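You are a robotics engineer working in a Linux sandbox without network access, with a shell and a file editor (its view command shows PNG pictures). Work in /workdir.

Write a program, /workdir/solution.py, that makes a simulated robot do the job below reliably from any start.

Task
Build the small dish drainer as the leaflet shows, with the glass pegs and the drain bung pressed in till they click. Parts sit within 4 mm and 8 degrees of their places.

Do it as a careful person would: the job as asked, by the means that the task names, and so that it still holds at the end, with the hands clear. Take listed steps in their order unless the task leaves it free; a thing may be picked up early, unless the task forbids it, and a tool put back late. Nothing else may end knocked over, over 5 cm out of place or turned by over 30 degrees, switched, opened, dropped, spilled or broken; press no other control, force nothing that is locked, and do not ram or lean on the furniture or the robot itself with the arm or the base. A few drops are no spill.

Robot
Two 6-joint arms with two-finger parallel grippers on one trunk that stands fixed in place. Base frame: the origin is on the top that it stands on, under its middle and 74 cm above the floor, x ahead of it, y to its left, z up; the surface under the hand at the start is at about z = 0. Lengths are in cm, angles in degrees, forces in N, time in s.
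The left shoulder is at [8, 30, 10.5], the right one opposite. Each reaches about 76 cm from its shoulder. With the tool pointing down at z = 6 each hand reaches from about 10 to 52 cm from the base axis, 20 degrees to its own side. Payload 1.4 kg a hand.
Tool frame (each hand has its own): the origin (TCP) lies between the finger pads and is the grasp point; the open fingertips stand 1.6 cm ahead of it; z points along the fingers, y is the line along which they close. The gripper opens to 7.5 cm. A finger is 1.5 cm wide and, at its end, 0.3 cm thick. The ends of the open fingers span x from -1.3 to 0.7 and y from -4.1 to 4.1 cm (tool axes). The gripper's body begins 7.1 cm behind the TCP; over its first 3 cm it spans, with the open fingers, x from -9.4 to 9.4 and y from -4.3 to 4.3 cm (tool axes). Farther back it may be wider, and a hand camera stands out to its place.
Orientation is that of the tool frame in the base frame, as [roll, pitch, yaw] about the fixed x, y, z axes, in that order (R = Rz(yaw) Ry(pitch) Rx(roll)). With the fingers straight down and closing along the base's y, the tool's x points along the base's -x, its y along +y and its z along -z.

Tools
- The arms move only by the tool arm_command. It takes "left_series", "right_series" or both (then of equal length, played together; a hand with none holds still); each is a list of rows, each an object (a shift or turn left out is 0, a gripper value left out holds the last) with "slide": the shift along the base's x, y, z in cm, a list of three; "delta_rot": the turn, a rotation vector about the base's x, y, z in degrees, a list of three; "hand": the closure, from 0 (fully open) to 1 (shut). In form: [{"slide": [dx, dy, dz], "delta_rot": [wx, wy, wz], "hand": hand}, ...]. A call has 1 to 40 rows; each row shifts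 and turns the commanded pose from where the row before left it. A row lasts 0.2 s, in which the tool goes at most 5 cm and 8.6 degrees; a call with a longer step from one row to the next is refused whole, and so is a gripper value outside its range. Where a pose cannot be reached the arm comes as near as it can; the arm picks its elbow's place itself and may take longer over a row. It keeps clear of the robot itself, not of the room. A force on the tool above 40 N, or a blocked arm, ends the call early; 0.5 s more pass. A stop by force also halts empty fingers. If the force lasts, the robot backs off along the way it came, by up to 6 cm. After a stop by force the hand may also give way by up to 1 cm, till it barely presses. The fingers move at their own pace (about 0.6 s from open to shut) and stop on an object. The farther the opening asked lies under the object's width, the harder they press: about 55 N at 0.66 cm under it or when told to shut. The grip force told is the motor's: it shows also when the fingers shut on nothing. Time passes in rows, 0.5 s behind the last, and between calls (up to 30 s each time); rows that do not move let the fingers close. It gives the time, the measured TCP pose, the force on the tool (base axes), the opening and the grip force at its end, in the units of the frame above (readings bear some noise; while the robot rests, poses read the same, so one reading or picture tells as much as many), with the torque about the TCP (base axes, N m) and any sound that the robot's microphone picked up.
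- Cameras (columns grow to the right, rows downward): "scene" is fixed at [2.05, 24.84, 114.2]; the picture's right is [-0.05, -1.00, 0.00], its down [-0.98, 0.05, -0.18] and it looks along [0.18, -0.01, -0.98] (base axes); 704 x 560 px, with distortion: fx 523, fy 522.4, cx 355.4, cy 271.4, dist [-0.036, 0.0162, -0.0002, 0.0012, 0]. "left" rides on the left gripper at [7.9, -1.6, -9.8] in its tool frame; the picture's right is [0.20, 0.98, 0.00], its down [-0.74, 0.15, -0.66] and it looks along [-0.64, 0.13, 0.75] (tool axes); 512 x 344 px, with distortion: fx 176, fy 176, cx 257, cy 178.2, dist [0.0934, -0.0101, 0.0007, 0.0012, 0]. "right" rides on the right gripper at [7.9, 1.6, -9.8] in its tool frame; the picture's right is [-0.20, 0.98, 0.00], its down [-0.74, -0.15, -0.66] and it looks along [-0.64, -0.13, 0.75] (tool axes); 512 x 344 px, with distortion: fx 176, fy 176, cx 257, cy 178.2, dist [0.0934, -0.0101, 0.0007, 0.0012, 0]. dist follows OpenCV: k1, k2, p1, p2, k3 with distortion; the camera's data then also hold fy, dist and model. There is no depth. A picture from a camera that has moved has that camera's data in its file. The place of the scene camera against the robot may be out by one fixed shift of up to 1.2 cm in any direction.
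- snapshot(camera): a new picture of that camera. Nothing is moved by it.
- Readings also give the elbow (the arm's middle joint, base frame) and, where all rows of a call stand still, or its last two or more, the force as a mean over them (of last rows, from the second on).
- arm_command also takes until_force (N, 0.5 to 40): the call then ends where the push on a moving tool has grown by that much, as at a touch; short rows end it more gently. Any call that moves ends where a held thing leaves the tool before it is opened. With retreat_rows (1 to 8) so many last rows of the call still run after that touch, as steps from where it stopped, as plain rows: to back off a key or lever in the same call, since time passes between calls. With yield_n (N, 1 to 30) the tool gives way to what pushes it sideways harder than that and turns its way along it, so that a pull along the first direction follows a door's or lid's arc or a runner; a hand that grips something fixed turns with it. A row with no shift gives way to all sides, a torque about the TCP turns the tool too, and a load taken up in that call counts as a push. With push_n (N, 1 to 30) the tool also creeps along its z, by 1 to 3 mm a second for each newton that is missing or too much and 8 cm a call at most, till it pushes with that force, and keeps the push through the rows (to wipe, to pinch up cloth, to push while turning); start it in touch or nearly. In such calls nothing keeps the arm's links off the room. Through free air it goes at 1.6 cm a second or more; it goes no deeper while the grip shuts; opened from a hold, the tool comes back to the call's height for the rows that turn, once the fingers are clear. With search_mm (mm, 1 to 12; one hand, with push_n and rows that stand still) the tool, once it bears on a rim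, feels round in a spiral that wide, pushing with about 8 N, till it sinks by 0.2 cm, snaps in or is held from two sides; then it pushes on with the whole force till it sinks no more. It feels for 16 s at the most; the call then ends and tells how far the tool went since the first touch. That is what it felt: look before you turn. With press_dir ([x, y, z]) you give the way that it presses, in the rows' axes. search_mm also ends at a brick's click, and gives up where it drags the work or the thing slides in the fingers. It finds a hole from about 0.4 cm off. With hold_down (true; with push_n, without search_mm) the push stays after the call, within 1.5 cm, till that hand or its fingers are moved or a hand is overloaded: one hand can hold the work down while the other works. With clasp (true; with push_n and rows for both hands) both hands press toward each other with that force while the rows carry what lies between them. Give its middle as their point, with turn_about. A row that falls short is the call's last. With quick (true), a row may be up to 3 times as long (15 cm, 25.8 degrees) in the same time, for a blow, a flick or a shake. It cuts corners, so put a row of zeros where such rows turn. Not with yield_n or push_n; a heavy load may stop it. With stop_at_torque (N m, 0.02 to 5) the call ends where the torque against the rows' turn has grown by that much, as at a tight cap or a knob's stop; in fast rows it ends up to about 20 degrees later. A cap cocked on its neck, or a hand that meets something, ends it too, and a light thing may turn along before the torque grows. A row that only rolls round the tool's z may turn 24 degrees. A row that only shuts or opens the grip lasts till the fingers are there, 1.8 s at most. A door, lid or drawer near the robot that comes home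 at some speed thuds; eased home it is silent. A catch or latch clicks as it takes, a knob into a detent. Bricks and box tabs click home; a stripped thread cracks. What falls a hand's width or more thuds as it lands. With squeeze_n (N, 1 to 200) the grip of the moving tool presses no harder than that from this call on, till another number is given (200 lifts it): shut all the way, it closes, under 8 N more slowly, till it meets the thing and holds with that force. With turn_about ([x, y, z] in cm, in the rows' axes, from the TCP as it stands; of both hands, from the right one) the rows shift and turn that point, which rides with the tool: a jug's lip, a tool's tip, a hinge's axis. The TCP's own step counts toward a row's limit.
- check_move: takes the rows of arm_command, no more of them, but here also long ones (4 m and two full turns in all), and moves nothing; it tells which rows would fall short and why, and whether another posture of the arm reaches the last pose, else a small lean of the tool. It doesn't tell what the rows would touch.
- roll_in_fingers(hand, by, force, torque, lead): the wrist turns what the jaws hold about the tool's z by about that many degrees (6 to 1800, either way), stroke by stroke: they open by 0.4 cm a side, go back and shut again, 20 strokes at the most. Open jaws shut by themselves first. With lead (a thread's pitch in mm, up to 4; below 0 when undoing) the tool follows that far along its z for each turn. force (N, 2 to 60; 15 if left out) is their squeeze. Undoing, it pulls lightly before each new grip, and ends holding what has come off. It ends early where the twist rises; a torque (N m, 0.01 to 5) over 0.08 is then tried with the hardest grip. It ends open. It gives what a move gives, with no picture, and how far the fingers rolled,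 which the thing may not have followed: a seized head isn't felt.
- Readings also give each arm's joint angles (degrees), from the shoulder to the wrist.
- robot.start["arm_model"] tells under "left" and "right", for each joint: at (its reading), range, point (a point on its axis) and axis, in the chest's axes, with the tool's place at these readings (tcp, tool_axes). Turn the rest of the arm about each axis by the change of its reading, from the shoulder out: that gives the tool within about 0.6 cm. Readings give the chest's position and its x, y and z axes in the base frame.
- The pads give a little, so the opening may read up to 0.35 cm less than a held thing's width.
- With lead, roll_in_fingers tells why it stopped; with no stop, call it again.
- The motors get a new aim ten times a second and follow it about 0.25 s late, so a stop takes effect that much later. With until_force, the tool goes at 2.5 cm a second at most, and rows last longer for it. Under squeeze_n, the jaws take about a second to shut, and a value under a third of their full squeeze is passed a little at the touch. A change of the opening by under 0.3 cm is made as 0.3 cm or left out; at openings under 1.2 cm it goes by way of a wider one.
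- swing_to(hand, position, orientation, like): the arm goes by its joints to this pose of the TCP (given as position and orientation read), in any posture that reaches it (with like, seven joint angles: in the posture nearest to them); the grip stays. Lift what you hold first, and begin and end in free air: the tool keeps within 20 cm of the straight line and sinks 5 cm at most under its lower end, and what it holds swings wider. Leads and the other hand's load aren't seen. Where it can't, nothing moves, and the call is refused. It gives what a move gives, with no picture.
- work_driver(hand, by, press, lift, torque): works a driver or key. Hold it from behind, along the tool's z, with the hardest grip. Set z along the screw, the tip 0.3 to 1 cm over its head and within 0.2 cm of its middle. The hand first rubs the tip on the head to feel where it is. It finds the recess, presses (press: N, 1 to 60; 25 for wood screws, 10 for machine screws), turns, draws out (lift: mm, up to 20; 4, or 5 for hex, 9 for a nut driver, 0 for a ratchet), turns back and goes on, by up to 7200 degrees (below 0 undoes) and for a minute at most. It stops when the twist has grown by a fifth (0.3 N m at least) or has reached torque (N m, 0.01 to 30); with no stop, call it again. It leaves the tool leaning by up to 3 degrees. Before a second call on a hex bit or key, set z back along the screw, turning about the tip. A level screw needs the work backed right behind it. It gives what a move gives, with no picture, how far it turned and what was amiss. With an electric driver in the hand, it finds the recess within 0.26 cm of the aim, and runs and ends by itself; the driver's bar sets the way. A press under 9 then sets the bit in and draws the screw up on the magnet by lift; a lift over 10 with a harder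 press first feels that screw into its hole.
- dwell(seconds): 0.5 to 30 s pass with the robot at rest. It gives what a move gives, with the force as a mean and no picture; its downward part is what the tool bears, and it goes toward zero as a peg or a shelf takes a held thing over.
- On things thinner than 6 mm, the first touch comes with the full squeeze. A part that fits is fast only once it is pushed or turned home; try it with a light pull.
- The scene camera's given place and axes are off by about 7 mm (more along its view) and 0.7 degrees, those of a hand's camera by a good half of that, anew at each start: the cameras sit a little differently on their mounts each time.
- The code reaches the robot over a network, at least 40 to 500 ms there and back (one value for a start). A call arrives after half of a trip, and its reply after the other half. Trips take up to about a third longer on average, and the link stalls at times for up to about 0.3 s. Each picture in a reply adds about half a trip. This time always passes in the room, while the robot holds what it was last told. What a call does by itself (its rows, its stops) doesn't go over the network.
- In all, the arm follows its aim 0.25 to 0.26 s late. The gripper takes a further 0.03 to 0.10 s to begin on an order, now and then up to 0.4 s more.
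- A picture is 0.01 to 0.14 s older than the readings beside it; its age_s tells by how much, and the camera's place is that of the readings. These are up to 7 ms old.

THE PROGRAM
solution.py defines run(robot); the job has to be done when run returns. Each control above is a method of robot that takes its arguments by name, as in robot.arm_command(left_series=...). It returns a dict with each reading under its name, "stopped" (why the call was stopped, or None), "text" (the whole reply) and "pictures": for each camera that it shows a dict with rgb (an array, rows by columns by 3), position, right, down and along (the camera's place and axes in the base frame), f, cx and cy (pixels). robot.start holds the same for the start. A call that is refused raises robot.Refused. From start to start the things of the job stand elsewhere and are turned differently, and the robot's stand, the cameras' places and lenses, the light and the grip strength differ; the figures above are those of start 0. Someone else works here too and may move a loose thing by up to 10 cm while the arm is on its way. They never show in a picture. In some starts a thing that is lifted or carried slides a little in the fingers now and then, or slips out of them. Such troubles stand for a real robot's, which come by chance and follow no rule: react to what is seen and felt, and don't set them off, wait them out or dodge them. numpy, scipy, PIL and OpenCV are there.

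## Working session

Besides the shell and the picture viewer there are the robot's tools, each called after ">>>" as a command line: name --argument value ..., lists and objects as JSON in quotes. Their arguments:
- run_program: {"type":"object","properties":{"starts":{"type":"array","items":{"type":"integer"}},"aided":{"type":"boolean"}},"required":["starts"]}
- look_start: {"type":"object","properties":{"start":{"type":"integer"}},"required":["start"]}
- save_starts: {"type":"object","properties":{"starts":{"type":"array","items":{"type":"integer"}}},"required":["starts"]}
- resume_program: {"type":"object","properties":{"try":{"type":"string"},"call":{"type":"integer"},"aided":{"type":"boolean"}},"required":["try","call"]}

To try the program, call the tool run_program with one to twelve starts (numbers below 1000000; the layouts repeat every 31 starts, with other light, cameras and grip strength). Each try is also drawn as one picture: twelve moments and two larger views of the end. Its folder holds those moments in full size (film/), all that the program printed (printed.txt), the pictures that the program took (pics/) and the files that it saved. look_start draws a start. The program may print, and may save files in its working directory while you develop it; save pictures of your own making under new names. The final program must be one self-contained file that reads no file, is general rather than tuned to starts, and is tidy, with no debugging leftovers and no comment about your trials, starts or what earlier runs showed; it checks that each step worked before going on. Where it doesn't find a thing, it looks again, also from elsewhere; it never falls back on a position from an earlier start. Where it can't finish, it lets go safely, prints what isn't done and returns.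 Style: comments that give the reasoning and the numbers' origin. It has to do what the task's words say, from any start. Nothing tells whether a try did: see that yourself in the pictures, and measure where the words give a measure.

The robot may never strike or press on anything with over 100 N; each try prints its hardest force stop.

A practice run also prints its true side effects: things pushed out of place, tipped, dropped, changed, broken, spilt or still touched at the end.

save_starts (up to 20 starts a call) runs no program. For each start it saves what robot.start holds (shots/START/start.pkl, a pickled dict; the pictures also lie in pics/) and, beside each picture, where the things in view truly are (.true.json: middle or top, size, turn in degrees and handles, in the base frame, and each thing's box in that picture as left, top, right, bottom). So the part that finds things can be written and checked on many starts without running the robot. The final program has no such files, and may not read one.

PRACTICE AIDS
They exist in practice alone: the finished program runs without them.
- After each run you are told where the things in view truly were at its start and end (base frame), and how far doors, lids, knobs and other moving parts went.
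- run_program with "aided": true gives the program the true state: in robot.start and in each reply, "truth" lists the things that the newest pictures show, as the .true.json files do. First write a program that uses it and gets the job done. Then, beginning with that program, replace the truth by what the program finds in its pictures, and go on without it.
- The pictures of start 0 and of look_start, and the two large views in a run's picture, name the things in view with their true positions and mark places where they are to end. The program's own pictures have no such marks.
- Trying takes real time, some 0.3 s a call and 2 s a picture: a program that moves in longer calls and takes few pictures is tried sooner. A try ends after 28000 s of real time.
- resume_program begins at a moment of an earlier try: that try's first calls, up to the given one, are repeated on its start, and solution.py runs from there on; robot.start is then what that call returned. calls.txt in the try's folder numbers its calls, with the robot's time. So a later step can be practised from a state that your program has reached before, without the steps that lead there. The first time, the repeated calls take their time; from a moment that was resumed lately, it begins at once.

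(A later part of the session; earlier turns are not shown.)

View /workdir/v/m2.png

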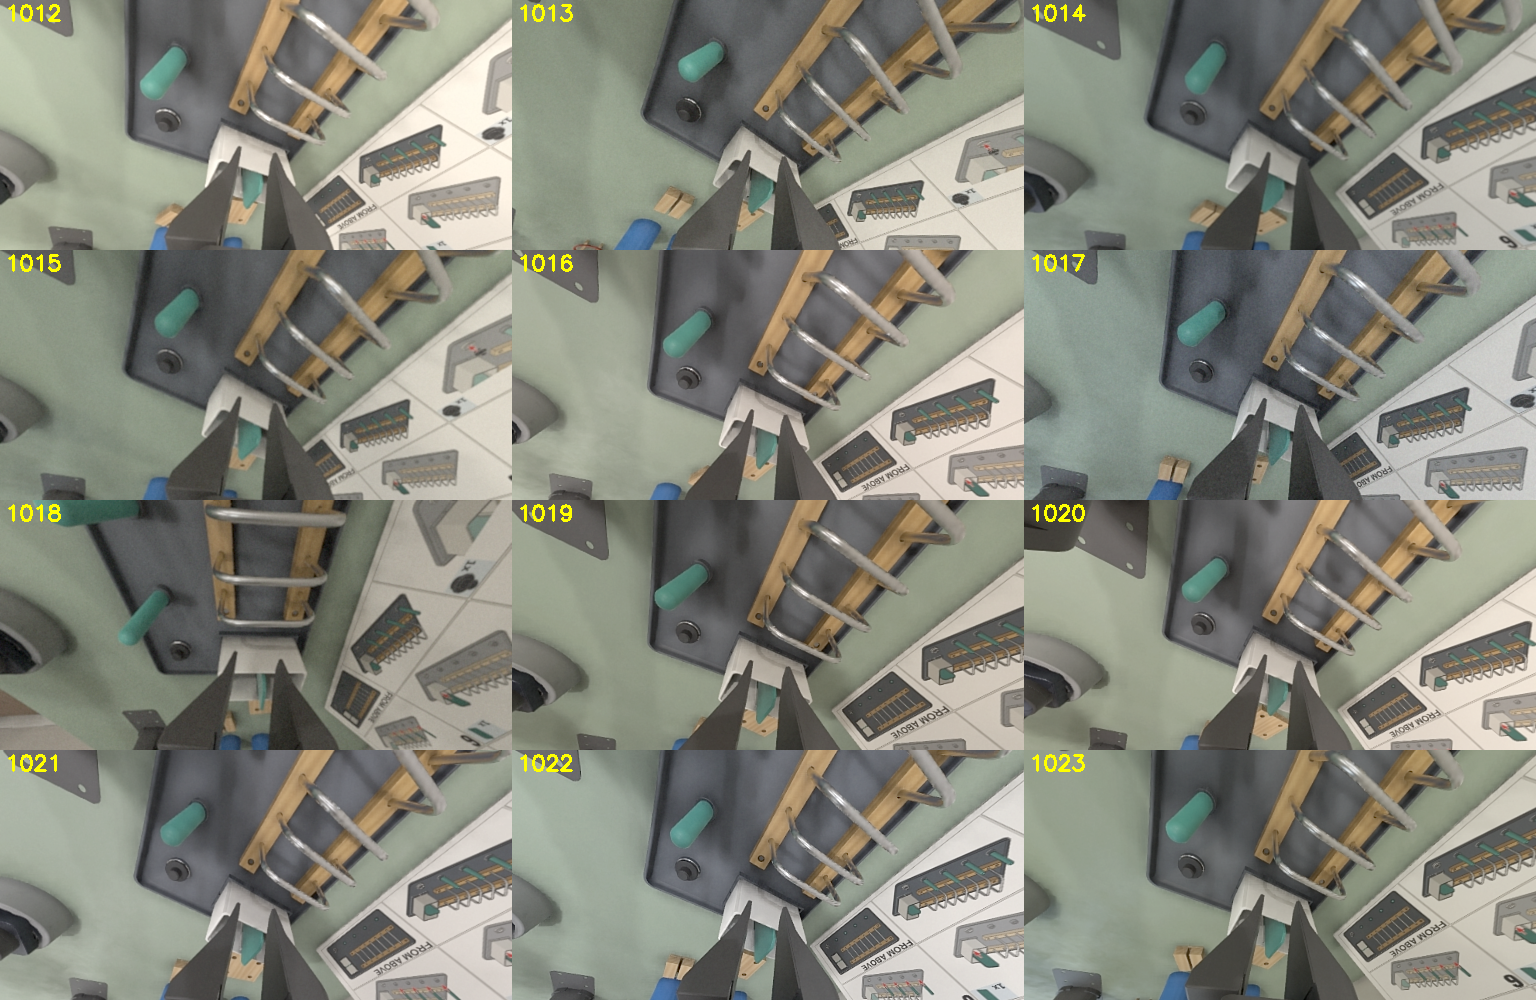

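View /workdir/runs/032_start1020/film.png

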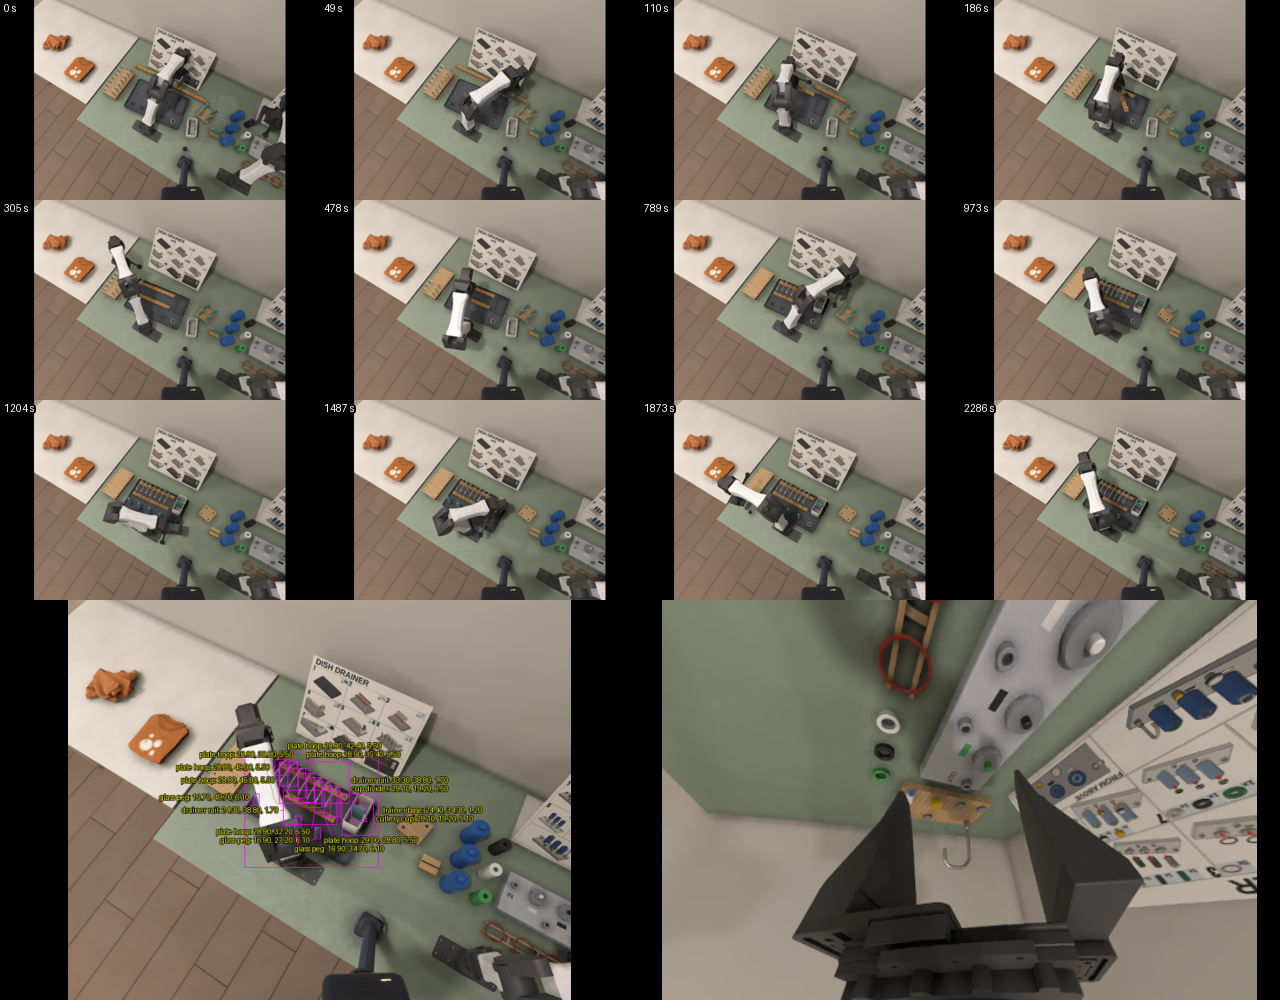

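```bash
cd /workdir && head -c 600 runs/032_start1020/calls.txt; echo; for s in 1012 1013 1014 1015 1016 1017 1018 1019 1020 1021 1022 1023; do echo -n "$s snaps: $(grep -ci snap\\b runs/032_start$s/calls.txt); "; done; echo; python3 - <<'E'
import cv2,glob,numpy as np
fs=sorted(glob.glob('runs/032_start1020/pics/*_left.png'),key=lambda s:int(s.split('/')[-1].split('_')[0]))
ims=[]
for f in fs[14:38]:
    im=cv2.resize(cv2.imread(f),None,fx=.6,fy=.6,interpolation=cv2.INTER_AREA);im=(255*(im/255.)**.7).astype(np.uint8)
    cv2.putText(im,f.split('/')[-1][:3],(5,20),0,.6,(0,255,255),2);ims.append(im)
cv2.imwrite('v/m.png',np.vstack([np.hstack(ims[k:k+6]) for k in range(0,24,6)]))
E
```

```text
1 4.8 s arm_command
2 5.2 s snapshot
3 9.8 s arm_command
4 10.3 s snapshot
5 13.2 s arm_command
6 13.6 s snapshot
7 18.6 s arm_command
8 19.1 s snapshot
9 26.7 s arm_command
10 27.1 s snapshot
11 32.1 s arm_command
12 32.6 s snapshot
13 37.5 s arm_command
14 37.8 s snapshot
15 42.0 s arm_command
16 42.6 s snapshot
17 48.7 s arm_command
18 49.2 s snapshot
19 52.4 s arm_command
20 52.8 s snapshot
21 55.8 s arm_command
22 56.3 s snapshot
23 65.7 s check_move
24 66.2 s check_move
25 75.2 s arm_command
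26 76.9 s arm_command
27 77.3 s snapshot
28 79.0 s arm_command
29 82.1 s arm_command
30 82.6 s sn
1012 snaps: 0; 1013 snaps: 0; 1014 snaps: 0; 1015 snaps: 0; 1016 snaps: 0; 1017 snaps: 0; 1018 snaps: 0; 1019 snaps: 0; 1020 snaps: 0; 1021 snaps: 0; 1022 snaps: 0; 1023 snaps: 0; 
```

View /workdir/v/m.png

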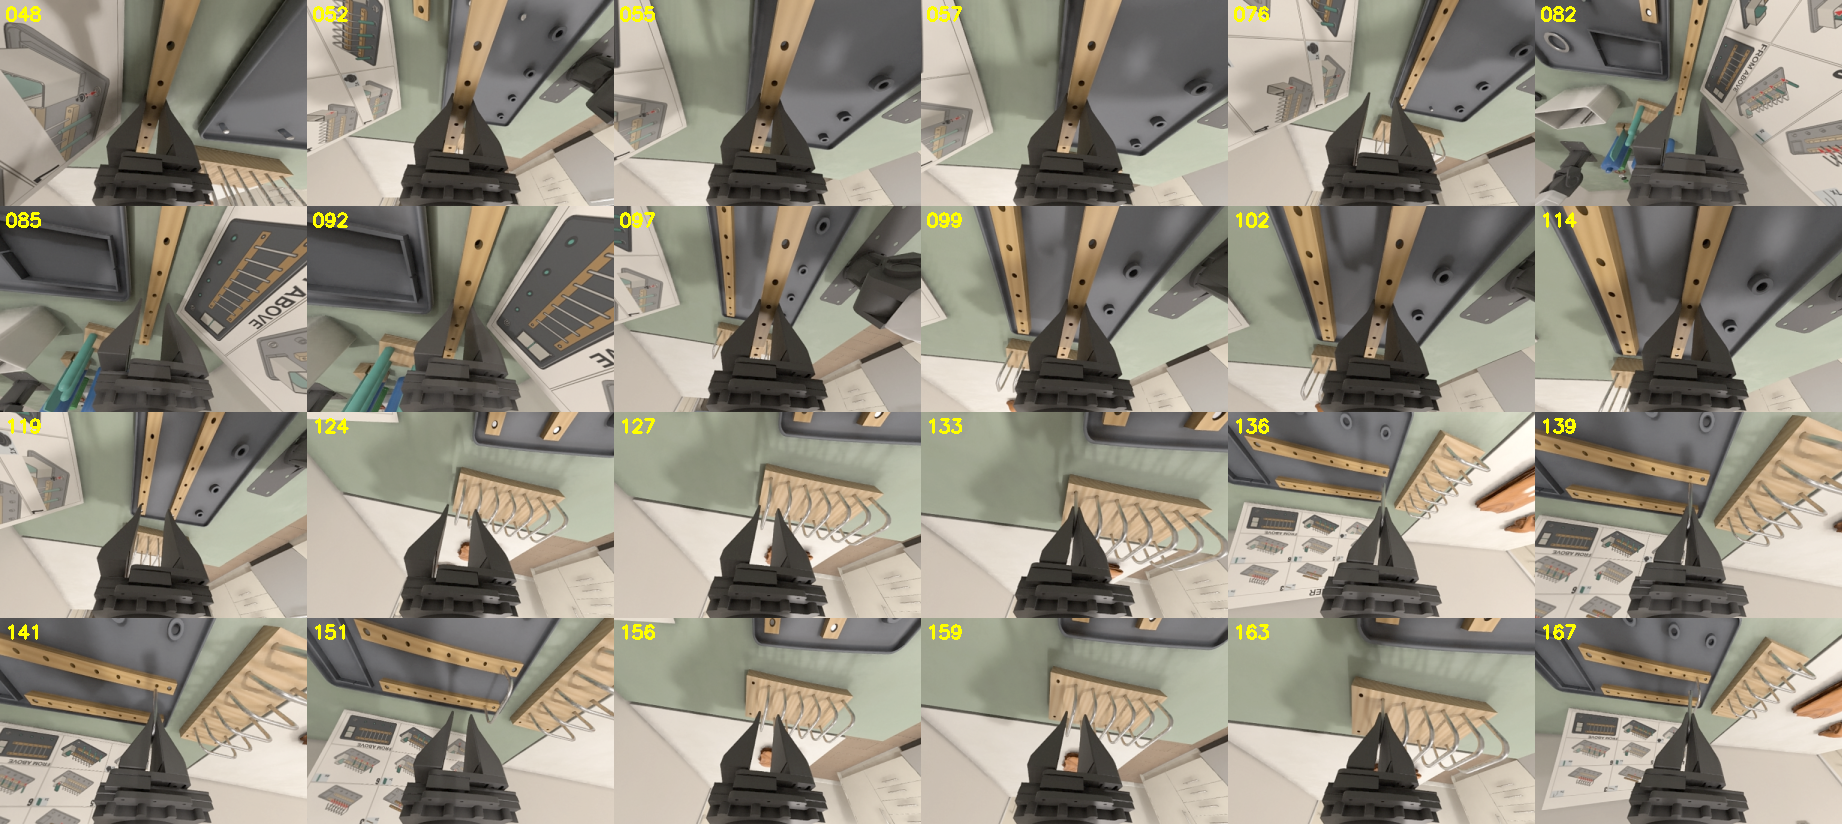

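```bash
cd /workdir && cmp solution.py runs/032_start1012/solution.py && echo identical && python3 -m py_compile solution.py && echo compiles && wc -l solution.py && grep -n -E "open\(|pickle|truth|imwrite|\.save\(" solution.py | head
```

```text
identical
compiles
2379 solution.py
1607:    def to_open(self):
1972:            arm, self.grip, goal = direct or planner.to_table() or planner.to_open() or (None,) * 3
```

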